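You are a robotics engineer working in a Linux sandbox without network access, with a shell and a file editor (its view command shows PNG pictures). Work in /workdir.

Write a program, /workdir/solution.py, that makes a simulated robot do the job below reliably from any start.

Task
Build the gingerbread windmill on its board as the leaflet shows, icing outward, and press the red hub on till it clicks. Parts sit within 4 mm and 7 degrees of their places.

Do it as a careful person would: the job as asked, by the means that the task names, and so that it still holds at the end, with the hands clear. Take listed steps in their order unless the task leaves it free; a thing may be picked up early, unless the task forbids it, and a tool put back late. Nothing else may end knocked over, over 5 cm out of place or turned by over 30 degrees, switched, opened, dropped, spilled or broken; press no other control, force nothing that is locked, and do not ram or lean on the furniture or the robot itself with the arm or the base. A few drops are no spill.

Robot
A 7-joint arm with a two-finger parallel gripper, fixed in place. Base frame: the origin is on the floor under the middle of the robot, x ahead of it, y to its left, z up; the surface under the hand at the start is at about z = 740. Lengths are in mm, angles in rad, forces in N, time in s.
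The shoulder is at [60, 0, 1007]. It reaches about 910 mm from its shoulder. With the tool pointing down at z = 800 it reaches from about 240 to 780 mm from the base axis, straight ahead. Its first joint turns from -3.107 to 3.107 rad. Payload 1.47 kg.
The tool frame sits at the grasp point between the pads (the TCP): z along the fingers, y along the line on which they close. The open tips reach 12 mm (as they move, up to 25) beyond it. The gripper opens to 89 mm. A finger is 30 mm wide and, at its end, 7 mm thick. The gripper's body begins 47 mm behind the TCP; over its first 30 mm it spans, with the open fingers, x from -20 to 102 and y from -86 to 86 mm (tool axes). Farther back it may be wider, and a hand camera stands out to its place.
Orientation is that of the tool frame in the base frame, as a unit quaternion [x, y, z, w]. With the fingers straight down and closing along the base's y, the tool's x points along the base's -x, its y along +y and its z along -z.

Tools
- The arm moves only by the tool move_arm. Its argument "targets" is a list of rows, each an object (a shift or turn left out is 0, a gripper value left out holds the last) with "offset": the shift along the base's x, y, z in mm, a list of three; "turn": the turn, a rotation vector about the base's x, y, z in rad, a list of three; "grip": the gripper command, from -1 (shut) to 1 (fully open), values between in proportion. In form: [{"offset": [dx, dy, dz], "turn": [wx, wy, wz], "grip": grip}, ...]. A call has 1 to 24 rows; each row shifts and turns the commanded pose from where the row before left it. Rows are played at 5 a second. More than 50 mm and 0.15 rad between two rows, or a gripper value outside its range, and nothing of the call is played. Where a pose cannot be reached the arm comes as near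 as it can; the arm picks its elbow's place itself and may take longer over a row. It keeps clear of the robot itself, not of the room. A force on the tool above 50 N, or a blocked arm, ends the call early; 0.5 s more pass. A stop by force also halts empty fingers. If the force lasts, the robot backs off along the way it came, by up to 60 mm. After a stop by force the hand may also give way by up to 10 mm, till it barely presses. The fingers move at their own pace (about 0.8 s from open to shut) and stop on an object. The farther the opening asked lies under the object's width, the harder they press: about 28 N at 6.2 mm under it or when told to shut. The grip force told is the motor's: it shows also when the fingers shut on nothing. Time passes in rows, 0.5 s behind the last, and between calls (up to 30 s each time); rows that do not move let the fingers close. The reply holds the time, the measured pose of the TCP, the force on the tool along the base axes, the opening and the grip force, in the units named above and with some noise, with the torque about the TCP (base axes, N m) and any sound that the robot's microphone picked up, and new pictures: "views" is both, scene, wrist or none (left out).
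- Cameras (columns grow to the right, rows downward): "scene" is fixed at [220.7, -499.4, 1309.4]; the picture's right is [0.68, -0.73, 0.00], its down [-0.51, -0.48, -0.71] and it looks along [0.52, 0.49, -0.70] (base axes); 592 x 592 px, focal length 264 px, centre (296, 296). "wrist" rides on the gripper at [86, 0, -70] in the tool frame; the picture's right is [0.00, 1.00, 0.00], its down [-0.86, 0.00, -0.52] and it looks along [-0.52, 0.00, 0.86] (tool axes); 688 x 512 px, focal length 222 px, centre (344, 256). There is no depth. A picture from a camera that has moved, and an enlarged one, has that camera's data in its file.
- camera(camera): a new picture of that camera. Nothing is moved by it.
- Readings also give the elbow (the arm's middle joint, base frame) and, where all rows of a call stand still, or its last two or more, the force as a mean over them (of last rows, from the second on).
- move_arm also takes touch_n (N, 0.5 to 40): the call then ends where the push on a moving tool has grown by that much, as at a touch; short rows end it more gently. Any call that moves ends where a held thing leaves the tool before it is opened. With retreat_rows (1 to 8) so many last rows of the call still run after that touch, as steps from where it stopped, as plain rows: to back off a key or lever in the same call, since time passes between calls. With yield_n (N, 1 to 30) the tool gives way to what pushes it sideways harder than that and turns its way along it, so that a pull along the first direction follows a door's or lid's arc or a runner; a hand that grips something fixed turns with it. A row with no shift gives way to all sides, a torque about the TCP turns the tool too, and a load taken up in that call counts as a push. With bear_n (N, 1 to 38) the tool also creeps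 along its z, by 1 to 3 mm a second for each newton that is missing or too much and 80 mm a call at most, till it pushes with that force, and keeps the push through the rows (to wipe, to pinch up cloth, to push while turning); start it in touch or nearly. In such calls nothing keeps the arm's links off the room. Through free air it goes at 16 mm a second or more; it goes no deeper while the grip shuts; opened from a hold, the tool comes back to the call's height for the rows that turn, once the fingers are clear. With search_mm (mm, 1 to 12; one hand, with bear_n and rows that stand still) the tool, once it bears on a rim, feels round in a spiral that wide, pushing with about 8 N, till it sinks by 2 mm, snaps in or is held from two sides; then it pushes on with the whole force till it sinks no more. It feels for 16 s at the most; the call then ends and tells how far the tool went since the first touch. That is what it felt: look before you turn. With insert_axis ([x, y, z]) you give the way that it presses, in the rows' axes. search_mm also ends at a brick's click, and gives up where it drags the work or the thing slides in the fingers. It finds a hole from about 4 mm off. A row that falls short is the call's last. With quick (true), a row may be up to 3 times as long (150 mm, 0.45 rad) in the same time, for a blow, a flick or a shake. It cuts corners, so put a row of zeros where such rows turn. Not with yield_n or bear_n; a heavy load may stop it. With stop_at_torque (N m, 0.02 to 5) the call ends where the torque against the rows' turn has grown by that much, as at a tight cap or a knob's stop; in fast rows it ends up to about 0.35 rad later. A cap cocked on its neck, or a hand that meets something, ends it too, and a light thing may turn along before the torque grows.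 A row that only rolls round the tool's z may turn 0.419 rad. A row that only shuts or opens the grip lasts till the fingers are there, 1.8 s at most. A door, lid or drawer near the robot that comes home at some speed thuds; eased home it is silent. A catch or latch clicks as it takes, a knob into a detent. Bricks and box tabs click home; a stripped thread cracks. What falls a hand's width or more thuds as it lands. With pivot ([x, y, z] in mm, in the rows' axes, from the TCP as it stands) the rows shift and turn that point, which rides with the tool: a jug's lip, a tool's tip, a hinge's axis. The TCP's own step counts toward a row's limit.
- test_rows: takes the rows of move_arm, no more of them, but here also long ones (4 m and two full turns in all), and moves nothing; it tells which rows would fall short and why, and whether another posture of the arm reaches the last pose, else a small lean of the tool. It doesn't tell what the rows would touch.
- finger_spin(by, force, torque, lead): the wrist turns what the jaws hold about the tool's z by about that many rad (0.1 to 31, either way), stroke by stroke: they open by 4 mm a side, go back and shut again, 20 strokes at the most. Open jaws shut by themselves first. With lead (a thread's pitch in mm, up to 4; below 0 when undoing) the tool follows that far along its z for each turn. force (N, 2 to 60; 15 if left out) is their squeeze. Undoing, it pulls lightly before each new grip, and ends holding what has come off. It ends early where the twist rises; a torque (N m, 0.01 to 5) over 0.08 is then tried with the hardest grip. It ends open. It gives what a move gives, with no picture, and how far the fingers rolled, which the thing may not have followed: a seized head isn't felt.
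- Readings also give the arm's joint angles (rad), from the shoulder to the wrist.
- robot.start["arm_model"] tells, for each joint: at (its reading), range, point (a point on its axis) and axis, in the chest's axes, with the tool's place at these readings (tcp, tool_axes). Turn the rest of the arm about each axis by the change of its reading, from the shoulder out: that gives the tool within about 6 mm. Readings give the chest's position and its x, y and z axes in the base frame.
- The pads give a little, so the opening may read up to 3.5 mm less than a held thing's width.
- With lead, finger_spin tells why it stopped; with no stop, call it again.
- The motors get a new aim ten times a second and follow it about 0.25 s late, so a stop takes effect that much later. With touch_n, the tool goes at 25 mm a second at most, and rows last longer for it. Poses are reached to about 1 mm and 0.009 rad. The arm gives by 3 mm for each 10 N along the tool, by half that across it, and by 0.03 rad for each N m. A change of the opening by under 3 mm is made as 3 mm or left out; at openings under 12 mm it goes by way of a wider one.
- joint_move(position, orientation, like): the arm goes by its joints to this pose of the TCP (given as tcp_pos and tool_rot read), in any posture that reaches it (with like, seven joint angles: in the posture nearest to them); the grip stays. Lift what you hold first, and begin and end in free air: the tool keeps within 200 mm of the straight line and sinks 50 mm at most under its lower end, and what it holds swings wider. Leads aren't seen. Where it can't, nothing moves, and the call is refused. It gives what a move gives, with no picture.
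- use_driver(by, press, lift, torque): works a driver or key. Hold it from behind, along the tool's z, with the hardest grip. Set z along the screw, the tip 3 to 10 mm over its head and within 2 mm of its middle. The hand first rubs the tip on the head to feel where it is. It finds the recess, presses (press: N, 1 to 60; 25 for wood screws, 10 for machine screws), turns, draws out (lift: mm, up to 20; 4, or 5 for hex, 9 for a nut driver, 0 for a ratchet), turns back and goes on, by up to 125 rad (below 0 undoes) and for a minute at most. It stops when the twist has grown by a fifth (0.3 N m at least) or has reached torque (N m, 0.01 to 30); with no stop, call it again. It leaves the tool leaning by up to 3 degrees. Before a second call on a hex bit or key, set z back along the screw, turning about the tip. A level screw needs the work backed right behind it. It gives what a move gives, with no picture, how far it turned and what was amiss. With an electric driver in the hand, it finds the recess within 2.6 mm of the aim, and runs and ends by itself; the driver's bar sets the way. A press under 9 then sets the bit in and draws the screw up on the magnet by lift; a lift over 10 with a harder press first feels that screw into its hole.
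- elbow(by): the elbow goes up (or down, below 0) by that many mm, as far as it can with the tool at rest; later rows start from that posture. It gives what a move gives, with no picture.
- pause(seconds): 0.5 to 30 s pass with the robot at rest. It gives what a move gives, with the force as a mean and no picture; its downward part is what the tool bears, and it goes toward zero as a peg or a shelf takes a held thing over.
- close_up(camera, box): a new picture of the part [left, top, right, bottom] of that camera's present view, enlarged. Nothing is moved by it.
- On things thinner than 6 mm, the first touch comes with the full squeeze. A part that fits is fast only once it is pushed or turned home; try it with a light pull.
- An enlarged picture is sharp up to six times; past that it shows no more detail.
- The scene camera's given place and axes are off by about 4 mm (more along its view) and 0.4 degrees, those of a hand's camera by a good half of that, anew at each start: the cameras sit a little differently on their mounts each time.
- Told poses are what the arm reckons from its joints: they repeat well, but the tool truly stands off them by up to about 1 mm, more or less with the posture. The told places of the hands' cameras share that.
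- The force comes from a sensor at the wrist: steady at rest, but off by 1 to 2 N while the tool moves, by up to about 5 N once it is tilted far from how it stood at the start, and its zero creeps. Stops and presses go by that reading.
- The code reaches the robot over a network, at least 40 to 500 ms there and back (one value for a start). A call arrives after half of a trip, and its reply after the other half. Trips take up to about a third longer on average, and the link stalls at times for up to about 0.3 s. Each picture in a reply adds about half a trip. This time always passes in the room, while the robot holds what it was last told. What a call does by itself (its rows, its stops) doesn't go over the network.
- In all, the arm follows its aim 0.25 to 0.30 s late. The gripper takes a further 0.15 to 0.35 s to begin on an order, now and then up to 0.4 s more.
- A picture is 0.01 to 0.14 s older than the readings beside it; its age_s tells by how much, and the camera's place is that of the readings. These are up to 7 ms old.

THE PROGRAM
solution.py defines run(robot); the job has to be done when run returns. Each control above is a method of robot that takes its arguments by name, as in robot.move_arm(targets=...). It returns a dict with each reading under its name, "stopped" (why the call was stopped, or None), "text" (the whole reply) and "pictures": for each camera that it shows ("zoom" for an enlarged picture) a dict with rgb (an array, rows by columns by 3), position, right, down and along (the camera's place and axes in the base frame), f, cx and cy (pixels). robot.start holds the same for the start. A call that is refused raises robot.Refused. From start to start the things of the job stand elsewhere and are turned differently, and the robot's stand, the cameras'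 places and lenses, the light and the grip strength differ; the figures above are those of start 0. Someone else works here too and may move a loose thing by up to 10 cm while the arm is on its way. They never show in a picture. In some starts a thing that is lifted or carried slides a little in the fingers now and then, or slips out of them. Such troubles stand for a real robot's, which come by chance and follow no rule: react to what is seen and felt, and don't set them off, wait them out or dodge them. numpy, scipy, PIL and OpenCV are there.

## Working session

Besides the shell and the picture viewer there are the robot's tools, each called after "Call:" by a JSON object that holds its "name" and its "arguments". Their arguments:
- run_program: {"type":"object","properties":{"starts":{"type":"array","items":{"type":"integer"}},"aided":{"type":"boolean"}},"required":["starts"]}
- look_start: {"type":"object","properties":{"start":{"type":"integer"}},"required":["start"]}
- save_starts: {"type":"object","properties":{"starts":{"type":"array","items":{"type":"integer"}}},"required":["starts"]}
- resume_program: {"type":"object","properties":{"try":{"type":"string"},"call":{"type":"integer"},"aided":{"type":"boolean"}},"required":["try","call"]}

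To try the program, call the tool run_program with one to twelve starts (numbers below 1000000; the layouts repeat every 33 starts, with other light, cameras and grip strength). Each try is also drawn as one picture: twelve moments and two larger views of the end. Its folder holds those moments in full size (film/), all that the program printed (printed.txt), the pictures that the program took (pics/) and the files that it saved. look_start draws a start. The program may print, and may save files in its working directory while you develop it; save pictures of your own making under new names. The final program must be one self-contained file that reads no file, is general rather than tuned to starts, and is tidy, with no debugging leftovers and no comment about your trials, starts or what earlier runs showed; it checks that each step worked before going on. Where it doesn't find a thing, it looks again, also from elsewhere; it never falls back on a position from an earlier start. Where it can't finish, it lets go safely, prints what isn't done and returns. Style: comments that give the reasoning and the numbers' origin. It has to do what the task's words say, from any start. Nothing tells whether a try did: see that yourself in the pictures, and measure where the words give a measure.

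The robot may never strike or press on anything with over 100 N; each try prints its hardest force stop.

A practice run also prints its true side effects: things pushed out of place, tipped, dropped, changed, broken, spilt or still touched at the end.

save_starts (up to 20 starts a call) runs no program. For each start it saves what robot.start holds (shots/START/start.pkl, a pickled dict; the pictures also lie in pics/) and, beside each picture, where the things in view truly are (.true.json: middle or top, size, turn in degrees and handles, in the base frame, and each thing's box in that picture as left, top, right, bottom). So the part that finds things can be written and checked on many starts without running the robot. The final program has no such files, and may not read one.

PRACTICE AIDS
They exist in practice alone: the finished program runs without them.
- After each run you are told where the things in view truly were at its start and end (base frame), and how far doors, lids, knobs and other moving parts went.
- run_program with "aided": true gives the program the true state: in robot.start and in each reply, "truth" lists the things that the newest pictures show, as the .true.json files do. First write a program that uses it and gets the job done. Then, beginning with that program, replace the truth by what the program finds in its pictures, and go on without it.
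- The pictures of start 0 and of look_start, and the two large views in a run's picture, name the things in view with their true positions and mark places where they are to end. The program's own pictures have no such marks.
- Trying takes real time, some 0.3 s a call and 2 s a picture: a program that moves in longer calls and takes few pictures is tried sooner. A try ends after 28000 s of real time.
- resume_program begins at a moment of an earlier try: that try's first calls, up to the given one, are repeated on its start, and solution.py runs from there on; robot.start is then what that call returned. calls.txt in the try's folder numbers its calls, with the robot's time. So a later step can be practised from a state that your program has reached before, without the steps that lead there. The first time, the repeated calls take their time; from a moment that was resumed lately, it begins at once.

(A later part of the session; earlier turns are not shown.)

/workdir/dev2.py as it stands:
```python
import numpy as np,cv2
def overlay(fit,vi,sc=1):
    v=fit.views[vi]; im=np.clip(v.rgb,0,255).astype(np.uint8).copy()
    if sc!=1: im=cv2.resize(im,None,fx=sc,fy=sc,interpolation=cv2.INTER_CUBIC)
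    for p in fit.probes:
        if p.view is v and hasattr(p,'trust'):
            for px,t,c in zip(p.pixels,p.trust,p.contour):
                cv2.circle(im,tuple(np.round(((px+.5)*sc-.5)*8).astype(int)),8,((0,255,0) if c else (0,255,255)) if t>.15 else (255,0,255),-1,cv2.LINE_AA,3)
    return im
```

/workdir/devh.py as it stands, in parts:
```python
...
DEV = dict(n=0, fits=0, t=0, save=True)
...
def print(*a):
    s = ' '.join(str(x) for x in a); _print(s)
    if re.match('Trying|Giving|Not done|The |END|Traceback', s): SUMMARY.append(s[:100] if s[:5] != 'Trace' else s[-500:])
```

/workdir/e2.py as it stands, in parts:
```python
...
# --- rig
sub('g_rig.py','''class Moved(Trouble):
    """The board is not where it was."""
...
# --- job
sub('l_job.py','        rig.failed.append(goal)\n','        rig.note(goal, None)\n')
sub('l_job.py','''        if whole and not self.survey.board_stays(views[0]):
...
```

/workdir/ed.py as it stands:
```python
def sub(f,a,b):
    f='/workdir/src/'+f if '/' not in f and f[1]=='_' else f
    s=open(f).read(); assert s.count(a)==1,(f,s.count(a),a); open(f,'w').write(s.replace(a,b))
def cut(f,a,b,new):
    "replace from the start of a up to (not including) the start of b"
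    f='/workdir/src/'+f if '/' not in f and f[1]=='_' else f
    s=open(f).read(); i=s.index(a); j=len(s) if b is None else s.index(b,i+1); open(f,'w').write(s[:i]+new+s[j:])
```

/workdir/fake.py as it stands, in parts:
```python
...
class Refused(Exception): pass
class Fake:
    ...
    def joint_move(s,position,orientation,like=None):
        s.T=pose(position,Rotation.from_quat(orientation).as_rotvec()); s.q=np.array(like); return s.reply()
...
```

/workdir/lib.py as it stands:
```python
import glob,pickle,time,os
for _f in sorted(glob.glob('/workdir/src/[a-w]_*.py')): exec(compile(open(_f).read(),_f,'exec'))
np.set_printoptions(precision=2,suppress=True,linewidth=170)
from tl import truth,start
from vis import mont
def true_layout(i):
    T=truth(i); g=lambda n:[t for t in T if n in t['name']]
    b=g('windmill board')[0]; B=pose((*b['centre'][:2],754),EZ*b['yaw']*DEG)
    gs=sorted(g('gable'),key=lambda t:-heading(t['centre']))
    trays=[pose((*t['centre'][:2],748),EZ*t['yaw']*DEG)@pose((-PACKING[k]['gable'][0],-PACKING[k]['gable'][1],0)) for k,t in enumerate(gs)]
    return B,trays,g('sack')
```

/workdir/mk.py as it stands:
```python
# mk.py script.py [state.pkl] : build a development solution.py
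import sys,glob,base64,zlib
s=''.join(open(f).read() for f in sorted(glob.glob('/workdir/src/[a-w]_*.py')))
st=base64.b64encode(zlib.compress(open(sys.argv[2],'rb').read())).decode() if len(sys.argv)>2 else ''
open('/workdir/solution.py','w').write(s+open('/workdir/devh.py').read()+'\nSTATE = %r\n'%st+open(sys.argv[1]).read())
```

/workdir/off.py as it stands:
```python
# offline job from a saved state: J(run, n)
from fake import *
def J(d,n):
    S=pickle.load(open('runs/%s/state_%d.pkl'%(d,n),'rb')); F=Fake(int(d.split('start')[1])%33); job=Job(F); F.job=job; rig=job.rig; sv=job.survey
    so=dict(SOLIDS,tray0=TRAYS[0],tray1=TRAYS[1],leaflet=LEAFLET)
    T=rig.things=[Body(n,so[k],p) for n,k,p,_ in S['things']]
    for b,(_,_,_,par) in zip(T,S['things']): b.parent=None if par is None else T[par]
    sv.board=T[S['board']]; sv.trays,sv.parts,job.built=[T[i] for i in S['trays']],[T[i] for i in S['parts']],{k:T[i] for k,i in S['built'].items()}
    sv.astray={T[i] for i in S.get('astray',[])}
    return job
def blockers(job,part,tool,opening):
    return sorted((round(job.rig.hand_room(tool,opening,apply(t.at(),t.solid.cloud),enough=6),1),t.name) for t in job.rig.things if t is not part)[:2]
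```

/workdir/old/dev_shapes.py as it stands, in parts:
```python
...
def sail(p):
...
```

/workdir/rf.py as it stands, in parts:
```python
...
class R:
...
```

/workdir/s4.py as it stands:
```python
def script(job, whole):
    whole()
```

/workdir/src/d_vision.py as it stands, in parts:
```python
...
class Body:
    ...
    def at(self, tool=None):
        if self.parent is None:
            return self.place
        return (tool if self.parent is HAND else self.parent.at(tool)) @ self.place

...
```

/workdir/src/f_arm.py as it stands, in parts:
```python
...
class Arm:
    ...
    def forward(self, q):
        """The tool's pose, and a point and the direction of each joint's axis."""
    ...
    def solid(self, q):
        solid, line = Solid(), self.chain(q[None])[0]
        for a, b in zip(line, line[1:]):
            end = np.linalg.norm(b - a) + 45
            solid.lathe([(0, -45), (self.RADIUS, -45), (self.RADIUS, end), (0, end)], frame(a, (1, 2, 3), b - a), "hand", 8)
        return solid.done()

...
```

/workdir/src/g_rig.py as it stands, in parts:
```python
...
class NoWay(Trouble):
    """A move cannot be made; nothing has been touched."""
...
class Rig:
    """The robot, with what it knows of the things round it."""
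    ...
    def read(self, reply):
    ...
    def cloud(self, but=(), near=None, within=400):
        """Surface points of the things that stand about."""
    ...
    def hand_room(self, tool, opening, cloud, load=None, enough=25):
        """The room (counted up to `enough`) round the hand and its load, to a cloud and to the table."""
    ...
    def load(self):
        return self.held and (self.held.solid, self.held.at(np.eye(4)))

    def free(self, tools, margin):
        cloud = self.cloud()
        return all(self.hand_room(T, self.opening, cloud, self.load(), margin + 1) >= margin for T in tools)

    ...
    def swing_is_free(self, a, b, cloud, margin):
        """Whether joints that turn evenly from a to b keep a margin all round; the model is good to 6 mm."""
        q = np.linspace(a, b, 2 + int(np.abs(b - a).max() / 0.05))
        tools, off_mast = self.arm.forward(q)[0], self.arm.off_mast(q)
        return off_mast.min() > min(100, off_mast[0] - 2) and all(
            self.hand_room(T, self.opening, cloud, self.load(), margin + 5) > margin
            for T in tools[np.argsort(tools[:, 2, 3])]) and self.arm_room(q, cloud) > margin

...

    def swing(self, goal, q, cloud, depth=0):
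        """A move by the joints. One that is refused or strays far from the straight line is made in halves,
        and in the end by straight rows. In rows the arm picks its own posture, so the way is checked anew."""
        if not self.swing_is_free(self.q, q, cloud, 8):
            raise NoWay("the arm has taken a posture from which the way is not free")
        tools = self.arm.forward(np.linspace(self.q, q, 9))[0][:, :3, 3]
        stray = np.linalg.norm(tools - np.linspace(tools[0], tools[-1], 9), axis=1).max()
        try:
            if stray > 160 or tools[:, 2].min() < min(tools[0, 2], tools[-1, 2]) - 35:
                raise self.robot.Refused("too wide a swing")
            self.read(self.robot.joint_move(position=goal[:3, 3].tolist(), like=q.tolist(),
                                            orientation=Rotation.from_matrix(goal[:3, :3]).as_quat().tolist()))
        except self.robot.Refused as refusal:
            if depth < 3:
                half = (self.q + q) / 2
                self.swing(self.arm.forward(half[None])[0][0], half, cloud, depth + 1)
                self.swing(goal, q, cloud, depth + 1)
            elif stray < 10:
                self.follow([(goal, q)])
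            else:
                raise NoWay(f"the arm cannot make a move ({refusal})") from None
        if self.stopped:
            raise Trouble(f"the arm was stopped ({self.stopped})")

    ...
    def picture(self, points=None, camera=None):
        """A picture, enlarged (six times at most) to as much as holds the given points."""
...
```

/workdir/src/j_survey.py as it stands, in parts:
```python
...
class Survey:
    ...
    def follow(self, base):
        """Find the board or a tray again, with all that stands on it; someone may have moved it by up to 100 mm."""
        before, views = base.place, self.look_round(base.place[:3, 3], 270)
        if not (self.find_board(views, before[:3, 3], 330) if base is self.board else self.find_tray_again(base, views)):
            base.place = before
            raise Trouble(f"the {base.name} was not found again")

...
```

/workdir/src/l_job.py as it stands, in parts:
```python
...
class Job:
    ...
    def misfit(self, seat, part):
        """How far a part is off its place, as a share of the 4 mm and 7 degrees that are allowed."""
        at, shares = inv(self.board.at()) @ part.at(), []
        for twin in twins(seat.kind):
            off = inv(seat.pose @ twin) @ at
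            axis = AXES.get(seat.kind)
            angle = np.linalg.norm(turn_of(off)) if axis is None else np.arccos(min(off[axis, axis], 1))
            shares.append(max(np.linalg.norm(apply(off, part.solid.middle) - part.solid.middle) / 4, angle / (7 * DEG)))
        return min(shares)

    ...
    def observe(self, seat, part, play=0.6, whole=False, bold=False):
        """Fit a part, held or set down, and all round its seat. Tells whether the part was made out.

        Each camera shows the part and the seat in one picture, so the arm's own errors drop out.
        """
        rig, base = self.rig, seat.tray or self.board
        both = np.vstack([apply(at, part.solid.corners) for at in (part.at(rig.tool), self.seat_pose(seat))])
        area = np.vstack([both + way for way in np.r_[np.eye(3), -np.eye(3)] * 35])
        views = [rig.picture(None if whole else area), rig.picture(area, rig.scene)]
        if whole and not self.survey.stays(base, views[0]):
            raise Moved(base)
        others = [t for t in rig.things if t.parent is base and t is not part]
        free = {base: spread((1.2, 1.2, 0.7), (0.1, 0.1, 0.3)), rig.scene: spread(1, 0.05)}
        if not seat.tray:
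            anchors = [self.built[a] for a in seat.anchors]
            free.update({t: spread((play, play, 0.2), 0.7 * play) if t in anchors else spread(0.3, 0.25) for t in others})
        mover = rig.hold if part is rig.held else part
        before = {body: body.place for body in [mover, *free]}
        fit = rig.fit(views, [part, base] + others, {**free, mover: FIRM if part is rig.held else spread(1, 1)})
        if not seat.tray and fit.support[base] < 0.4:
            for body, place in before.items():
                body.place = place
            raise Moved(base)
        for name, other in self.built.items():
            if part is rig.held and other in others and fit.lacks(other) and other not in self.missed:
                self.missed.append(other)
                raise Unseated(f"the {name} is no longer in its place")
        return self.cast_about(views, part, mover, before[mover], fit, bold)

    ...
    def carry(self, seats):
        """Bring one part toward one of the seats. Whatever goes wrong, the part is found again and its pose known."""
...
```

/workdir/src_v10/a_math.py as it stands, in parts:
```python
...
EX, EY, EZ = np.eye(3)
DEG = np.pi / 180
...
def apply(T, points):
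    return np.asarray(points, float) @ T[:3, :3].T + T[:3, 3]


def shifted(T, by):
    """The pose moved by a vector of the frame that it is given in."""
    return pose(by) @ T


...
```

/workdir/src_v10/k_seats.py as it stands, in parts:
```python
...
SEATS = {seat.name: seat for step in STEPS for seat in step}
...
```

View /workdir/m.png

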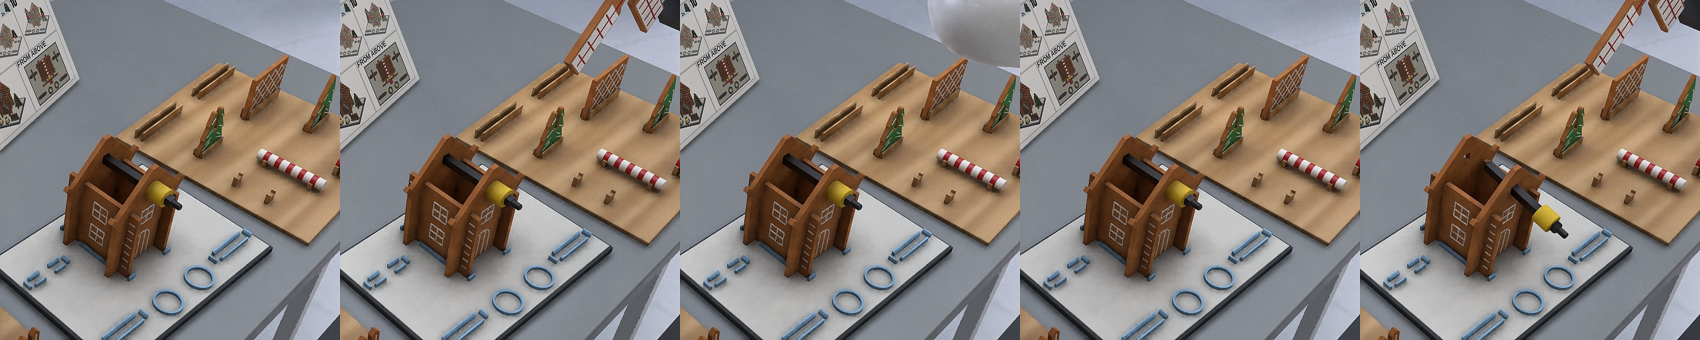

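```bash
cd /workdir && tail -24 runs/054_start43/calls.txt | paste - - - -; grep "joint angles\|^t:" runs/054_start43/printed.txt | paste - -; cat > t54.py <<'E'
from off import *
from rf import R
r=R('runs/051_start43/fit004.pkl'); sail=r.seen[0]; held=sail.at(np.eye(4)); print(held, sail.solid.low, sail.solid.high)
j=J('050_start43',221); arm=j.rig.arm
a=np.array([0.55,0.36,0.01,1.35,-0.21,1.59,-0.95]); b=np.array([-0.86,-0.28,-0.16,2.41,1.2,2.49,0.99])
house=cKDTree(np.vstack([apply(t.at(),t.solid.cloud) for t in j.built.values()]))
def dist(qs):
    T=arm.forward(qs)[0]; return np.array([house.query(apply(t@held,sail.solid.cloud[::3]))[0].min() for t in T]).min().round(), T[:,2,3].min().round()
s=np.linspace(0,1,41)[:,None]
print('linear',dist(a+s*(b-a)))
print('same speed',dist(a+np.sign(b-a)*np.minimum(np.abs(b-a),s*np.abs(b-a).max())))
for k in range(7):
    for lag in (-.1,.1):
        ss=np.tile(s,7); ss[:,k]=np.clip(ss[:,k]+lag,0,1); print(k,lag,dist(a+ss*(b-a)),end='; ')
    print()
E
python3 t54.py
```

```text
230 470.1 s camera	231 472.1 s move_arm	232 475.9 s move_arm	233 477.4 s move_arm
234 480.0 s move_arm	235 482.3 s move_arm	236 483.7 s pause	237 484.2 s close_up
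238 486.7 s move_arm	239 491.1 s joint_move	240 492.6 s pause	241 493.1 s close_up
242 497.8 s joint_move	243 499.3 s pause	244 499.7 s close_up	245 502.3 s joint_move
246 503.8 s pause	247 504.2 s close_up	248 508.2 s joint_move	249 509.6 s pause
250 510.1 s close_up	251 511.0 s camera	252 511.6 s close_up	253 512.2 s camera
t: 491.1	joint angles: [-0.838, -0.283, -0.178, 2.412, 1.197, 2.489, 0.984]
t: 497.8	joint angles: [0.588, 0.665, -0.024, 0.471, -0.239, 2.136, -1.073]
t: 502.3	joint angles: [0.552, 0.361, 0.017, 1.344, -0.229, 1.59, -0.949]
t: 508.2	joint angles: [-0.845, -0.283, -0.173, 2.414, 1.199, 2.492, 0.988]
[[ 0.97  0.   -0.26 50.  ]
 [ 0.   -1.    0.    0.  ]
 [-0.26  0.   -0.97 46.28]
 [ 0.    0.    0.    1.  ]] [-73.54  -4.4  -73.54] [73.54  4.4  73.54]
linear (np.float64(51.0), np.float64(1024.0))
same speed (np.float64(48.0), np.float64(1042.0))
0 -0.1 (np.float64(76.0), np.float64(1024.0)); 0 0.1 (np.float64(13.0), np.float64(1024.0)); 
1 -0.1 (np.float64(29.0), np.float64(996.0)); 1 0.1 (np.float64(65.0), np.float64(1051.0)); 
2 -0.1 (np.float64(53.0), np.float64(1024.0)); 2 0.1 (np.float64(46.0), np.float64(1024.0)); 
3 -0.1 (np.float64(64.0), np.float64(1042.0)); 3 0.1 (np.float64(21.0), np.float64(991.0)); 
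4 -0.1 (np.float64(2.0), np.float64(1023.0)); 4 0.1 (np.float64(91.0), np.float64(1028.0)); 
5 -0.1 (np.float64(37.0), np.float64(1022.0)); 5 0.1 (np.float64(53.0), np.float64(1028.0)); 
6 -0.1 (np.float64(52.0), np.float64(1024.0)); 6 0.1 (np.float64(29.0), np.float64(1024.0)); 
```

```bash
cd /workdir && ls runs/054_start43/film runs/051_start43/film | paste -s; grep joint_move runs/051_start43/calls.txt | tail -3;  grep -B1 joint_move runs/051_start43/calls.txt | tail -2
```

```text
runs/051_start43/film:	00_0s.png	01_27s.png	02_61s.png	03_88s.png	04_114s.png	05_146s.png	06_186s.png	07_234s.png	08_299s.png	09_352s.png	10_439s.png	11_516s.png		runs/054_start43/film:	00_451s.png	01_451s.png	02_476s.png	03_476s.png	04_476s.png	05_502s.png	06_502s.png	07_512s.png	08_512s.png	09_512s.png	10_513s.png	11_513s.png
200 412.9 s joint_move
227 463.5 s joint_move
248 496.7 s joint_move
247 492.5 s close_up
248 496.7 s joint_move
```

```bash
cd /workdir && cat > s10.py <<'E'
def shot(job, name):
    s = job.rig; c = job.built['axle'].at()[:3, 3]
    v = s.picture(c + np.r_[np.eye(3), -np.eye(3)] * 120, s.scene)
    Image.fromarray(np.uint8(np.clip(v.rgb, 0, 255))).save(name + '.png')
_sw = Rig.swing
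def sw(s, g, q, c, d=0):
    if not s.held or d: return _sw(s, g, q, c, d)
    job = DEV['job']; a = s.q.copy(); A = s.tool
    def up(h): return s.arm.follow(shifted(A, h * EZ)[None], a[None])[0][0]
    def jm(q):
        T = s.arm.forward(q[None])[0][0]; t = DEV['t']; d = np.abs(q - s.q).max()
        r = s.robot.joint_move(position=T[:3, 3].tolist(), like=q.tolist(), orientation=Rotation.from_matrix(T[:3, :3]).as_quat().tolist()); s.read(r)
        print('JM %.2f rad %.2f s' % (d, r['t'] - t), s.q - q, r['ft_force'])
    for k, (n, h) in enumerate([(4, 0), (3, 0), (2, 0), (1, 60), (1, 40), (1, 25), (1, 12), (1, 0)]):
        jm(up(h)); b = s.q.copy()
        for i in range(n): jm(b + (q - b) * (i + 1) / n)
        shot(job, 'z%02d' % k)
        jm(up(110))
    raise SystemError('enough')
Rig.swing = sw
def script(job, whole):
    job.carry([SEATS['sail']])
E
python3 mk.py s10.py runs/050_start43/state_221.pkl
```

```text
(no output)
```

Call:
{"name": "resume_program", "arguments": {"try": "050_start43", "call": 221}}

```text
start 43: the program ran to its end; ended at 588 s after 64 calls; force stops 0; side effects: gm sails is still touched; picture: runs/055_start43/film.png
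truly, at the start (base frame, mm): iced windmill board middle [390.0, 38.0, 750.0], turned -93.0 degrees; gingerbread wall middle [471.0, 436.0, 798.0], turned -93.0 degrees; gingerbread gable middle [556.0, 445.0, 823.0], turned -93.0 degrees; gingerbread roof middle [464.0, 286.0, 785.0], turned -93.0 degrees; forked gingerbread tree middle [387.0, 465.0, 784.0], turned -93.0 degrees; pointed gingerbread tree middle [382.0, 365.0, 794.0], turned -93.0 degrees; gingerbread fence middle [378.0, 265.0, 769.0], turned -93.0 degrees; marzipan sack middle [413.0, 537.0, 759.0], turned 33.0 degrees; gingerbread wall middle [532.0, -213.0, 798.0], turned -89.0 degrees; gingerbread gable middle [536.0, -368.0, 823.0], turned -89.0 degrees; gingerbread roof middle [451.0, -370.0, 785.0], turned -89.0 degrees; forked gingerbread tree middle [447.0, -220.0, 784.0], turned -89.0 degrees; pointed gingerbread tree middle [366.0, -392.0, 794.0], turned -89.0 degrees; gingerbread fence middle [286.0, -384.0, 769.0], turned -89.0 degrees; marzipan sack middle [291.0, 421.0, 767.0], turned -156.0 degrees; gingerbread sail cross middle [548.0, 279.0, 822.0], turned -93.0 degrees
truly, at the end (base frame, mm): iced windmill board middle [390.0, 38.0, 750.0], turned -93.0 degrees; gingerbread wall middle [419.0, 2.0, 804.0], turned -3.0 degrees; gingerbread gable middle [456.0, 35.0, 829.0], turned 87.0 degrees; gingerbread roof middle [464.0, 286.0, 785.0], turned -93.0 degrees; forked gingerbread tree middle [387.0, 465.0, 784.0], turned -93.0 degrees; pointed gingerbread tree middle [382.0, 365.0, 794.0], turned -93.0 degrees; gingerbread fence middle [378.0, 265.0, 769.0], turned -93.0 degrees; marzipan sack middle [413.0, 537.0, 759.0], turned 33.0 degrees; gingerbread wall middle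 [422.0, 70.0, 804.0], turned 177.0 degrees; gingerbread gable middle [385.0, 37.0, 829.0], turned -93.0 degrees; gingerbread roof middle [451.0, -370.0, 785.0], turned -89.0 degrees; forked gingerbread tree middle [447.0, -220.0, 784.0], turned -89.0 degrees; pointed gingerbread tree middle [366.0, -392.0, 794.0], turned -89.0 degrees; gingerbread fence middle [286.0, -384.0, 769.0], turned -89.0 degrees; marzipan sack middle [291.0, 421.0, 767.0], turned -156.0 degrees; gingerbread sail cross middle [548.0, 283.0, 1094.0], turned -93.0 degrees
ine 2473, in put
    if self.insert(seat, grasp, stance, wary=attempt == 0):
  File "solution.py", line 2441, in insert
    rig.travel(shifted(stance.berth.pose, stance.berth.out) @ grasp.pose, stance.q, lambda: check(whole=True))
  File "solution.py", line 1086, in travel
    self.swing(*ends[j], cloud)
  File "solution.py", line 2893, in sw
    raise SystemError('enough')
SystemError: enough

END call 285 t 586.2
```

```bash
cd /workdir && grep "^JM" runs/055_start43/printed.txt | cut -c1-110 | head -16; python3 - <<'E'
from PIL import Image
import glob
fs=sorted(glob.glob('runs/055_start43/z*.png')); print(len(fs))
W=Image.new('RGB',(4*340,680))
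for i,f in enumerate(fs): W.paste(Image.open(f).resize((340,340)),(i%4*340,i//4*340))
W.save('m.png')
E
```

```text
JM 0.00 rad 1.30 s [ 0. -0.  0.  0. -0. -0.  0.] [0.8, 0.2, -1.2]
JM 0.48 rad 1.70 s [ 0.01 -0.   -0.01  0.    0.01 -0.   -0.  ] [-0.4, 0.2, 0.2]
JM 0.48 rad 1.70 s [ 0.16 -0.   -0.17  0.01  0.01 -0.   -0.01] [-1.1, -0.2, 1.5]
JM 0.52 rad 1.80 s [ 0.   -0.   -0.01  0.   -0.   -0.    0.  ] [-1.8, -0.6, 1.5]
JM 0.48 rad 1.80 s [ 0.04 -0.   -0.03 -0.   -0.   -0.01  0.01] [-1.5, -0.6, 1.3]
JM 2.02 rad 4.90 s [-0.02 -0.01  0.04  0.01 -0.02 -0.01  0.01] [0.4, 0.2, -1.4]
JM 0.61 rad 1.80 s [-0.04 -0.    0.05  0.01 -0.02 -0.    0.01] [0.4, 0.0, -1.1]
JM 0.64 rad 2.00 s [ 0. -0.  0.  0. -0. -0. -0.] [-0.3, 0.1, 0.6]
JM 0.64 rad 1.90 s [ 0.2  -0.01 -0.2   0.01 -0.   -0.01  0.02] [-1.4, -0.4, 1.9]
JM 0.67 rad 1.90 s [ 0.04 -0.01 -0.03  0.   -0.   -0.01  0.  ] [-1.9, -0.6, 1.6]
JM 2.02 rad 4.90 s [-0.02  0.    0.04 -0.   -0.02  0.    0.01] [0.5, 0.3, -1.3]
JM 0.62 rad 1.80 s [-0.04 -0.    0.05  0.   -0.02 -0.    0.01] [0.6, 0.4, -1.2]
JM 0.96 rad 2.40 s [ 0.05 -0.   -0.05  0.    0.    0.    0.  ] [-1.0, -0.1, 1.5]
JM 0.96 rad 2.30 s [ 0.04 -0.   -0.03  0.   -0.   -0.01  0.01] [-1.5, -0.6, 1.6]
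JM 2.02 rad 4.80 s [-0.02  0.    0.04 -0.01 -0.02  0.    0.01] [0.4, 0.1, -1.3]
JM 0.37 rad 1.60 s [-0.03  0.    0.05 -0.   -0.02  0.    0.01] [0.5, 0.5, -1.4]
8
```

View /workdir/m.png

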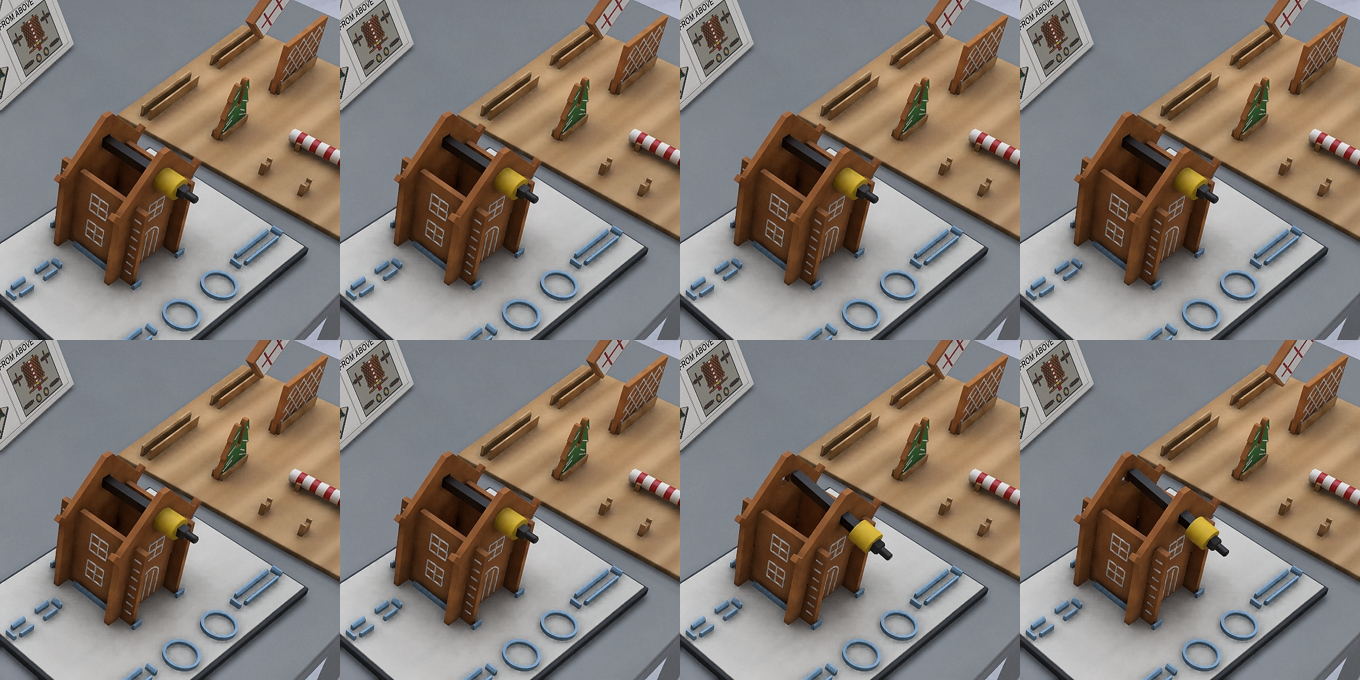

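```bash
cd /workdir && python3 - <<'E'
from ed import *
cut('g_rig.py','''    def swing(self, goal, q, cloud, depth=0):''','''            self.read(self.robot.joint_move(''','''    def passes_near(self, q, cloud):
        """Whether a swing to q is too wide for its room: midway, the hand and its load may stray from the path
        of evenly turning joints by 30 mm for each radian. Half as much again is kept free."""
        shares, wide = np.linspace(0, 1, 17)[1:-1], np.abs(q - self.q).max()
        tools = self.arm.forward(self.q + np.outer(shares, q - self.q))[0]
        return wide > 0.4 and any(self.hand_room(T, self.opening, cloud, self.load(), need) < need
                                  for T, need in zip(tools, 10 + 45 * wide * np.sin(np.pi * shares)))

    def swing(self, goal, q, cloud, depth=0):
        """A move by the joints. One that is refused, passes near things or leaves the straight line far is made in
        halves, and in the end by straight rows. In rows the arm picks its own posture, so the way is checked anew."""
        if not self.swing_is_free(self.q, q, cloud, 8):
            raise NoWay("the arm has taken a posture from which the way is not free")
        tools = self.arm.forward(np.linspace(self.q, q, 9))[0][:, :3, 3]
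        stray = np.linalg.norm(tools - np.linspace(tools[0], tools[-1], 9), axis=1).max()
        try:
            if stray > 160 or tools[:, 2].min() < min(tools[[0, -1], 2]) - 35 or (depth < 3 and self.passes_near(q, cloud)):
                raise self.robot.Refused("too wide a swing")
''')
sub('l_job.py','and other not in self.missed:','and self.missed.count(other) < 3:')
sub('l_job.py','''            shares.append(max(np.linalg.norm(apply(off, part.solid.middle) - part.solid.middle) / 4, angle / (7 * DEG)))''','''            angle *= 0.5 if seat.kind == "hub" else 1       # it hangs askew on its pin till the click squares it
            shares.append(max(np.linalg.norm(apply(off, part.solid.middle) - part.solid.middle) / 4, angle / (7 * DEG)))''')
E
cat t37.py | head -40; cat fake.py | head -60
```

```text
# whole job with real travel on the kinematic stand-in (no pictures): which moves have no way?
from off import *
def sim(job,steps=STEPS,V=False):
    rig=job.rig; out=[]
    for step in steps:
        n=0
        while (seats:=[s for s in step if s.name not in job.built]) and n<10:
            n+=1
            try: part,seat,w=job.choose(seats)
            except OutOfReach as e:
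                p=job.better_place(e.args[0]); st=inv(job.board.place)@p; job.slid=job.slid@st; job.board.place=p; out.append('SLIDE %s'%e.args[0].name); continue
            except Trouble as e: out.append('!! %s'%e); return out
            if V: print(part.name,seat.name,'%.1f'%w.cost,'tilt %.0f %.0f'%(tilt(w.pick.berth.pose@w.grasp.pose),tilt(w.drop.berth.pose@w.grasp.pose)))
            keep=part.place,part.parent; g=w.grasp; T=w.pick.berth.pose@g.pose
            try:
                rig.robot.width=0; rig.jaws(g.gape); rig.travel(backed(T,g),w.pick.q,lambda:None); rig.glide((T,25)); rig.robot.width=g.width+1; rig.jaws(0)
                rig.hold.place=np.eye(4); part.place,part.parent=inv(g.pose),rig.hold; rig.held,rig.held_opening=part,rig.opening
                rig.glide((shifted(T,w.pick.berth.out),25)); T=w.drop.berth.pose@g.pose
                rig.travel(shifted(T,w.drop.berth.out),w.drop.q,lambda:None); rig.glide((T,25)); job.back_off(g)
                part.place,part.parent=seat.pose,seat.tray or job.board
                if not seat.tray: job.built[seat.name]=part
                elif seat.kind!='hub': out.append('%s via rest'%seat.kind)
                job.survey.astray.discard(part)
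                if w.cost>2.2: out.append('%s %.1f'%(seat.name,w.cost))
            except NoWay as e:
                out.append('NOWAY %s %s'%(seat.name,'put' if rig.held else 'take')); rig.note(T,e)
                if rig.held: rig.glide((w.pick.berth.pose@g.pose,25)); job.back_off(g)
                part.place,part.parent=keep
    return out
if __name__=='__main__':
    for i in sys.argv[1:]:
        t=time.time()
        if ':' in i: d,n=i.split(':'); print(sim(J(d,int(n)),STEPS[:1],True))
        else:
            job=world(int(i)); job.rig.glide((shifted(job.rig.tool,EZ*max(1,TABLE+370-job.rig.tool[2,3])),45)); print(i,'; '.join(sim(job)),'%.0fs'%(time.time()-t),flush=True)
# kinematic stand-in for offline checks of planning and travel
from lib import *
import sys,traceback
class Refused(Exception): pass
class Fake:
    Refused=Refused
    def __init__(s,i):
        s.start=start(i); s.arm=Arm(s.start); s.arm.low[:]=np.array(s.start['arm_model']['range'])[:,0]; s.arm.high[:]=np.array(s.start['arm_model']['range'])[:,1]; s.arm.low[3]=.42
        s.q=np.array(s.start['joint angles']); s.T=s.arm.forward(s.q[None])[0][0]; s.open=89; s.width=0; s.n=0; s.job=None
    def reply(s):
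        s.n+=1
        return dict(tcp_pos=s.T[:3,3].tolist(),tool_rot=Rotation.from_matrix(s.T[:3,:3]).as_quat().tolist(),opening=s.open,ft_force=[0,0,0],finger_force=9,torque=[0,0,0],stopped=None,text='',**{'joint angles':s.q.tolist()})
    def move_arm(s,targets,**o):
        for r in targets:
            T=s.T.copy(); T[:3,3]+=r.get('offset',0); T[:3,:3]=pose(turn=r.get('turn',(0,0,0)))[:3,:3]@T[:3,:3]
            q,ok=s.arm.dodge(T[None],s.q[None].copy(),88)
            if not ok[0]: print('    FALLS SHORT',q[0])
            s.q,s.T=q[0],T
            if 'grip' in r: s.open=max((r['grip']+1)*44.5,s.width-1)
        return s.reply()
    def joint_move(s,position,orientation,like=None):
        s.T=pose(position,Rotation.from_quat(orientation).as_rotvec()); s.q=np.array(like); return s.reply()
    def pause(s,seconds): return s.reply()
def world(i):
    job=Job(Fake(i)); B,tr,sk=true_layout(i); sv=job.survey; job.rig.robot.job=job
    sv.board=Body('board',SOLIDS['board'],B); sv.trays=[Body('tray',TRAYS[k],tr[k]) for k in (0,1)]
    sv.parts=[Body(n,SOLIDS[n],rack_pose(PACKING[k],n),sv.trays[k]) for k in (0,1) for n in PACKING[k]]
    sv.parts+=[Body('sack',SOLIDS['sack'],pose((*q['centre'][:2],q['centre'][2]-19)) if q['tilt']<45 else frame(np.r_[q['centre'][:2],754.1]-19*level(q['yaw']*DEG+np.pi/2),EZ,level(q['yaw']*DEG+np.pi/2))) for q in sk]
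    job.rig.things=[sv.board]+sv.trays+sv.parts
    L=pickle.load(open('/workdir/leaflets.pkl','rb')) if os.path.exists('/workdir/leaflets.pkl') else {}
    d=(B[:3,3]-job.rig.arm.shoulder)*(1,1,0); h=heading(d)
    job.leaflet=sv.leaflet=Body('leaflet',LEAFLET,L[i%33] if i%33 in L and i%33!=19 else pose(B[:3,3]+level(h)*230-6*EZ,EZ*(h-np.pi/2))); job.rig.things.append(sv.leaflet)
    return job
def tilt(T): return np.degrees(np.arccos(np.clip(-T[2,2],-1,1)))
```

```bash
cd /workdir && export OMP_NUM_THREADS=1; (python3 t37.py 10 25 > a.txt & python3 t37.py 29 17 > b.txt; wait); cat a.txt b.txt; cp -r src src_v11; python3 mk.py s4.py
```

```text
10 left sack 2.3; right sack 2.9 38s
25 SLIDE back gable; back gable 2.5 50s
29  24s
17 left sack 2.4 39s
```

Call:
{"name": "run_program", "arguments": {"starts": [109,129,100,113,114,120]}}

```text
start 109: the program ran to its end; ended at 2443 s after 1144 calls; force stops 0; side effects: none; picture: runs/056_start109/film.png
truly, at the start (base frame, mm): iced windmill board middle [390.0, 37.0, 750.0], turned -93.0 degrees; gingerbread wall middle [471.0, 435.0, 798.0], turned -93.0 degrees; gingerbread gable middle [556.0, 444.0, 823.0], turned -93.0 degrees; gingerbread roof middle [464.0, 286.0, 785.0], turned -93.0 degrees; forked gingerbread tree middle [387.0, 464.0, 784.0], turned -93.0 degrees; pointed gingerbread tree middle [382.0, 364.0, 794.0], turned -93.0 degrees; gingerbread fence middle [378.0, 265.0, 769.0], turned -93.0 degrees; marzipan sack middle [413.0, 536.0, 759.0], turned 33.0 degrees; gingerbread wall middle [532.0, -214.0, 798.0], turned -89.0 degrees; gingerbread gable middle [536.0, -368.0, 823.0], turned -89.0 degrees; gingerbread roof middle [451.0, -370.0, 785.0], turned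 -89.0 degrees; forked gingerbread tree middle [447.0, -221.0, 784.0], turned -89.0 degrees; pointed gingerbread tree middle [366.0, -392.0, 794.0], turned -89.0 degrees; gingerbread fence middle [286.0, -384.0, 769.0], turned -89.0 degrees; marzipan sack middle [291.0, 421.0, 767.0], turned -156.0 degrees; gingerbread sail cross middle [549.0, 279.0, 822.0], turned -93.0 degrees
truly, at the end (base frame, mm): iced windmill board middle [390.0, 37.0, 750.0], turned -93.0 degrees; gingerbread wall middle [422.0, 70.0, 804.0], turned 177.0 degrees; gingerbread gable middle [457.0, 34.0, 829.0], turned 87.0 degrees; gingerbread roof middle [419.0, 3.0, 882.0], turned -3.0 degrees; forked gingerbread tree middle [441.0, 143.0, 790.0], turned -93.0 degrees; pointed gingerbread tree middle [441.0, 143.0, 800.0], turned -3.0 degrees; gingerbread fence middle [320.0, 144.0, 775.0], turned -93.0 degrees; marzipan sack middle [306.0, 12.0, 773.0], turned 58.0 degrees; gingerbread wall middle [419.0, 2.0, 804.0], turned -3.0 degrees; gingerbread gable middle [385.0, 37.0, 829.0], turned -92.0 degrees; gingerbread roof middle [423.0, 68.0, 882.0], turned 177.0 degrees; forked gingerbread tree middle [430.0, -74.0, 790.0], turned 87.0 degrees; pointed gingerbread tree middle [429.0, -74.0, 800.0], turned -3.0 degrees; gingerbread fence middle [310.0, -61.0, 775.0], turned -93.0 degrees; marzipan sack middle [310.0, 71.0, 773.0], turned -103.0 degrees; gingerbread sail cross middle [355.0, 38.0, 871.0], turned 178.0 degrees
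 the sail may have slid in the fingers
Trying again: the board is not where it was
Trying again: the board is not where it was
Trying again: the board is not where it was
Trying again: the board is not where it was
Trying again: the board is not where it was
Trying again: the board is not where it was
Trying again: the board is not where it was
Trying again: the sack slipped out of the fingers
The windmill is built, and the hub has clicked.
END call 1141 t 2443.1

start 129: the program ran to its end; ended at 1702 s after 915 calls; force stops 0; side effects: none; picture: runs/056_start129/film.png
truly, at the start (base frame, mm): iced windmill board middle [475.0, 344.0, 750.0], turned 43.0 degrees; gingerbread wall middle [120.0, 661.0, 798.0], turned -36.0 degrees; gingerbread gable middle [159.0, 738.0, 823.0], turned -36.0 degrees; gingerbread roof middle [241.0, 573.0, 785.0], turned -36.0 degrees; forked gingerbread tree middle [50.0, 607.0, 784.0], turned -36.0 degrees; pointed gingerbread tree middle [130.0, 548.0, 794.0], turned -36.0 degrees; gingerbread fence middle [211.0, 490.0, 769.0], turned -36.0 degrees; marzipan sack middle [148.0, 425.0, 767.0], turned -161.0 degrees; gingerbread wall middle [745.0, 249.0, 798.0], turned -57.0 degrees; gingerbread gable middle [830.0, 119.0, 823.0], turned -57.0 degrees; gingerbread roof middle [759.0, 73.0, 785.0], turned -57.0 degrees; forked gingerbread tree middle [676.0, 198.0, 784.0], turned -57.0 degrees; pointed gingerbread tree middle [699.0, 9.0, 794.0], turned -57.0 degrees; gingerbread fence middle [627.0, -27.0, 769.0], turned -57.0 degrees; marzipan sack middle [240.0, 328.0, 759.0], turned -134.0 degrees; gingerbread sail cross middle [293.0, 640.0, 822.0], turned -36.0 degrees
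truly, at the end (base frame, mm): iced windmill board middle [475.0, 344.0, 750.0], turned 43.0 degrees; gingerbread wall middle [429.0, 343.0, 804.0], turned -47.0 degrees; gingerbread gable middle [429.0, 393.0, 829.0], turned -137.0 degrees; gingerbread roof middle [431.0, 345.0, 882.0], turned -46.0 degrees; forked gingerbread tree middle [523.0, 451.0, 790.0], turned -136.0 degrees; pointed gingerbread tree middle [524.0, 451.0, 800.0], turned -46.0 degrees; gingerbread fence middle [601.0, 361.0, 775.0], turned 43.0 degrees; marzipan sack middle [553.0, 304.0, 773.0], turned 97.0 degrees; gingerbread wall middle [479.0, 390.0, 804.0], turned 133.0 degrees; gingerbread gable middle [479.0, 341.0, 829.0], turned 43.0 degrees; gingerbread roof middle [479.0, 388.0, 882.0], turned 134.0 degrees; forked gingerbread tree middle [365.0, 302.0, 790.0], turned -136.0 degrees; pointed gingerbread tree middle [365.0, 301.0, 800.0], turned 133.0 degrees; gingerbread fence middle [452.0, 219.0, 775.0], turned -136.0 degrees; marzipan sack middle [510.0, 264.0, 773.0], turned 117.0 degrees; gingerbread sail cross middle [500.0, 319.0, 871.0], turned 44.0 degrees
ing again: the sail may have slid in the fingers
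Trying again: the hub may have slid in the fingers
Trying again: the sack slipped out of the fingers
The windmill is built, and the hub has clicked.
END call 915 t 1701.5

start 100: the program ran to its end; ended at 1446 s after 819 calls; force stops 0; side effects: none; picture: runs/056_start100/film.png
truly, at the start (base frame, mm): iced windmill board middle [348.0, 381.0, 750.0], turned 52.0 degrees; gingerbread wall middle [131.0, 729.0, 798.0], turned -53.0 degrees; gingerbread gable middle [191.0, 790.0, 823.0], turned -53.0 degrees; gingerbread roof middle [222.0, 609.0, 785.0], turned -53.0 degrees; forked gingerbread tree middle [49.0, 697.0, 784.0], turned -53.0 degrees; pointed gingerbread tree middle [109.0, 618.0, 794.0], turned -53.0 degrees; gingerbread fence middle [169.0, 538.0, 769.0], turned -53.0 degrees; marzipan sack middle [20.0, 558.0, 767.0], turned -24.0 degrees; gingerbread wall middle [645.0, 293.0, 798.0], turned -50.0 degrees; gingerbread gable middle [745.0, 175.0, 823.0], turned -50.0 degrees; gingerbread roof middle [680.0, 120.0, 785.0], turned -50.0 degrees; forked gingerbread tree middle [583.0, 234.0, 784.0], turned -50.0 degrees; pointed gingerbread tree middle [628.0, 50.0, 794.0], turned -50.0 degrees; gingerbread fence middle [560.0, 6.0, 769.0], turned -50.0 degrees; marzipan sack middle [31.0, 645.0, 767.0], turned 168.0 degrees; gingerbread sail cross middle [292.0, 658.0, 822.0], turned -53.0 degrees
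truly, at the end (base frame, mm): iced windmill board middle [348.0, 381.0, 750.0], turned 52.0 degrees; gingerbread wall middle [346.0, 427.0, 804.0], turned 142.0 degrees; gingerbread gable middle [354.0, 379.0, 829.0], turned 52.0 degrees; gingerbread roof middle [305.0, 375.0, 882.0], turned -38.0 degrees; forked gingerbread tree middle [246.0, 325.0, 790.0], turned -129.0 degrees; pointed gingerbread tree middle [379.0, 494.0, 800.0], turned -38.0 degrees; gingerbread fence middle [344.0, 254.0, 775.0], turned 52.0 degrees; marzipan sack middle [394.0, 307.0, 773.0], turned -123.0 degrees; gingerbread wall middle [304.0, 373.0, 804.0], turned -38.0 degrees; gingerbread gable middle [297.0, 423.0, 829.0], turned -128.0 degrees; gingerbread roof middle [346.0, 426.0, 882.0], turned 142.0 degrees; forked gingerbread tree middle [379.0, 494.0, 790.0], turned -128.0 degrees; pointed gingerbread tree middle [246.0, 325.0, 800.0], turned 142.0 degrees; gingerbread fence middle [471.0, 416.0, 775.0], turned -128.0 degrees; marzipan sack middle [431.0, 354.0, 773.0], turned -87.0 degrees; gingerbread sail cross middle [378.0, 359.0, 871.0], turned 53.0 degrees

start 113: the program ran to its end; ended at 1625 s after 855 calls; force stops 0; side effects: none; picture: runs/056_start113/film.png
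truly, at the start (base frame, mm): iced windmill board middle [452.0, 291.0, 750.0], turned -36.0 degrees; gingerbread wall middle [179.0, 659.0, 798.0], turned -39.0 degrees; gingerbread gable middle [223.0, 733.0, 823.0], turned -39.0 degrees; gingerbread roof middle [295.0, 564.0, 785.0], turned -39.0 degrees; forked gingerbread tree middle [106.0, 609.0, 784.0], turned -39.0 degrees; pointed gingerbread tree middle [183.0, 546.0, 794.0], turned -39.0 degrees; gingerbread fence middle [260.0, 482.0, 769.0], turned -39.0 degrees; marzipan sack middle [236.0, 258.0, 759.0], turned -175.0 degrees; gingerbread wall middle [719.0, 200.0, 798.0], turned -40.0 degrees; gingerbread gable middle [838.0, 101.0, 823.0], turned -40.0 degrees; gingerbread roof middle [784.0, 36.0, 785.0], turned -40.0 degrees; forked gingerbread tree middle [668.0, 132.0, 784.0], turned -40.0 degrees; pointed gingerbread tree middle [745.0, -42.0, 794.0], turned -40.0 degrees; gingerbread fence middle [686.0, -97.0, 769.0], turned -40.0 degrees; marzipan sack middle [276.0, 516.0, 767.0], turned -56.0 degrees; gingerbread sail cross middle [351.0, 627.0, 822.0], turned -39.0 degrees
truly, at the end (base frame, mm): iced windmill board middle [452.0, 291.0, 750.0], turned -36.0 degrees; gingerbread wall middle [497.0, 295.0, 804.0], turned 53.0 degrees; gingerbread gable middle [449.0, 287.0, 829.0], turned -37.0 degrees; gingerbread roof middle [496.0, 295.0, 882.0], turned 53.0 degrees; forked gingerbread tree middle [566.0, 263.0, 790.0], turned -37.0 degrees; pointed gingerbread tree middle [567.0, 263.0, 800.0], turned 53.0 degrees; gingerbread fence middle [490.0, 169.0, 775.0], turned -36.0 degrees; marzipan sack middle [428.0, 207.0, 773.0], turned 22.0 degrees; gingerbread wall middle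 [443.0, 336.0, 804.0], turned -127.0 degrees; gingerbread gable middle [492.0, 344.0, 829.0], turned 143.0 degrees; gingerbread roof middle [445.0, 336.0, 882.0], turned -127.0 degrees; forked gingerbread tree middle [393.0, 392.0, 790.0], turned 144.0 degrees; pointed gingerbread tree middle [393.0, 392.0, 800.0], turned 53.0 degrees; gingerbread fence middle [325.0, 291.0, 775.0], turned 144.0 degrees; marzipan sack middle [379.0, 244.0, 773.0], turned 145.0 degrees; gingerbread sail cross middle [431.0, 263.0, 871.0], turned -38.0 degrees
D call 855 t 1625.0

start 114: the program ran to its end; ended at 4445 s after 1996 calls; force stops 0; side effects: none; picture: runs/056_start114/film.png
truly, at the start (base frame, mm): iced windmill board middle [484.0, 1.0, 750.0], turned 2.0 degrees; gingerbread wall middle [515.0, 480.0, 798.0], turned -74.0 degrees; gingerbread gable middle [593.0, 516.0, 823.0], turned -74.0 degrees; gingerbread roof middle [558.0, 336.0, 785.0], turned -74.0 degrees; forked gingerbread tree middle [427.0, 480.0, 784.0], turned -74.0 degrees; pointed gingerbread tree middle [455.0, 384.0, 794.0], turned -74.0 degrees; gingerbread fence middle [483.0, 288.0, 769.0], turned -74.0 degrees; marzipan sack middle [464.0, 155.0, 759.0], turned 57.0 degrees; gingerbread wall middle [669.0, -215.0, 798.0], turned -88.0 degrees; gingerbread gable middle [674.0, -370.0, 823.0], turned -88.0 degrees; gingerbread roof middle [589.0, -373.0, 785.0], turned -88.0 degrees; forked gingerbread tree middle [584.0, -223.0, 784.0], turned -88.0 degrees; pointed gingerbread tree middle [505.0, -396.0, 794.0], turned -88.0 degrees; gingerbread fence middle [424.0, -388.0, 769.0], turned -88.0 degrees; marzipan sack middle [369.0, 382.0, 767.0], turned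 -62.0 degrees; gingerbread sail cross middle [640.0, 357.0, 822.0], turned -74.0 degrees
truly, at the end (base frame, mm): iced windmill board middle [484.0, 1.0, 750.0], turned 2.0 degrees; gingerbread wall middle [517.0, 32.0, 804.0], turned 92.0 degrees; gingerbread gable middle [485.0, -4.0, 829.0], turned 1.0 degrees; gingerbread roof middle [516.0, 33.0, 882.0], turned 92.0 degrees; forked gingerbread tree middle [375.0, 43.0, 790.0], turned 2.0 degrees; pointed gingerbread tree middle [591.0, 51.0, 800.0], turned -87.0 degrees; gingerbread fence middle [590.0, -70.0, 775.0], turned 2.0 degrees; marzipan sack middle [457.0, -82.0, 773.0], turned -8.0 degrees; gingerbread wall middle [449.0, 30.0, 804.0], turned -88.0 degrees; gingerbread gable middle [482.0, 68.0, 829.0], turned -179.0 degrees; gingerbread roof middle [451.0, 31.0, 882.0], turned -88.0 degrees; forked gingerbread tree middle [591.0, 50.0, 790.0], turned 2.0 degrees; pointed gingerbread tree middle [376.0, 43.0, 800.0], turned -88.0 degrees; gingerbread fence middle [384.0, -77.0, 775.0], turned -178.0 degrees; marzipan sack middle [517.0, -80.0, 773.0], turned -125.0 degrees; gingerbread sail cross middle [486.0, -34.0, 871.0], turned 1.0 degrees
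is not as it was seen
Trying again: the sack is not as it was seen
Trying again: the jaws have missed the sack
Trying again: the left wall is no longer in its place
Trying again: the left wall is no longer in its place
Trying again: the sack is not as it was seen
Trying again: the left wall is no longer in its place
Trying again: the sack is not as it was seen
The windmill is built, and the hub has clicked.
END call 1972 t 4445.3

start 120: the program ran to its end; ended at 1429 s after 836 calls; force stops 0; side effects: none; picture: runs/056_start120/film.png
truly, at the start (base frame, mm): iced windmill board middle [443.0, -11.0, 750.0], turned -95.0 degrees; gingerbread wall middle [470.0, 395.0, 798.0], turned -90.0 degrees; gingerbread gable middle [555.0, 408.0, 823.0], turned -90.0 degrees; gingerbread roof middle [470.0, 245.0, 785.0], turned -90.0 degrees; forked gingerbread tree middle [385.0, 420.0, 784.0], turned -90.0 degrees; pointed gingerbread tree middle [385.0, 320.0, 794.0], turned -90.0 degrees; gingerbread fence middle [385.0, 220.0, 769.0], turned -90.0 degrees; marzipan sack middle [664.0, 374.0, 759.0], turned 99.0 degrees; gingerbread wall middle [559.0, -324.0, 798.0], turned -99.0 degrees; gingerbread gable middle [535.0, -477.0, 823.0], turned -99.0 degrees; gingerbread roof middle [451.0, -464.0, 785.0], turned -99.0 degrees; forked gingerbread tree middle [474.0, -316.0, 784.0], turned -99.0 degrees; pointed gingerbread tree middle [364.0, -471.0, 794.0], turned -99.0 degrees; gingerbread fence middle [287.0, -449.0, 769.0], turned -99.0 degrees; marzipan sack middle [256.0, 425.0, 759.0], turned -119.0 degrees; gingerbread sail cross middle [555.0, 242.0, 822.0], turned -90.0 degrees
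truly, at the end (base frame, mm): iced windmill board middle [443.0, -11.0, 750.0], turned -95.0 degrees; gingerbread wall middle [477.0, 20.0, 804.0], turned 175.0 degrees; gingerbread gable middle [510.0, -17.0, 829.0], turned 85.0 degrees; gingerbread roof middle [476.0, 19.0, 882.0], turned 175.0 degrees; forked gingerbread tree middle [497.0, 93.0, 790.0], turned -95.0 degrees; pointed gingerbread tree middle [497.0, 93.0, 800.0], turned 175.0 degrees; gingerbread fence middle [377.0, 97.0, 775.0], turned 85.0 degrees; marzipan sack middle [364.0, 26.0, 773.0], turned 62.0 degrees; gingerbread wall middle [471.0, -48.0, 804.0], turned -5.0 degrees; gingerbread gable middle [438.0, -11.0, 829.0], turned -95.0 degrees; gingerbread roof middle [471.0, -46.0, 882.0], turned -5.0 degrees; forked gingerbread tree middle [479.0, -123.0, 790.0], turned -95.0 degrees; pointed gingerbread tree middle [479.0, -123.0, 800.0], turned 175.0 degrees; gingerbread fence middle [360.0, -107.0, 775.0], turned -95.0 degrees; marzipan sack middle [358.0, -34.0, 773.0], turned -151.0 degrees; gingerbread sail cross middle [408.0, -8.0, 871.0], turned -95.0 degrees
ing again: the fork may have slid in the fingers
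Trying again: the fence may have slid in the fingers
The windmill is built, and the hub has clicked.
END call 836 t 1429.0
```

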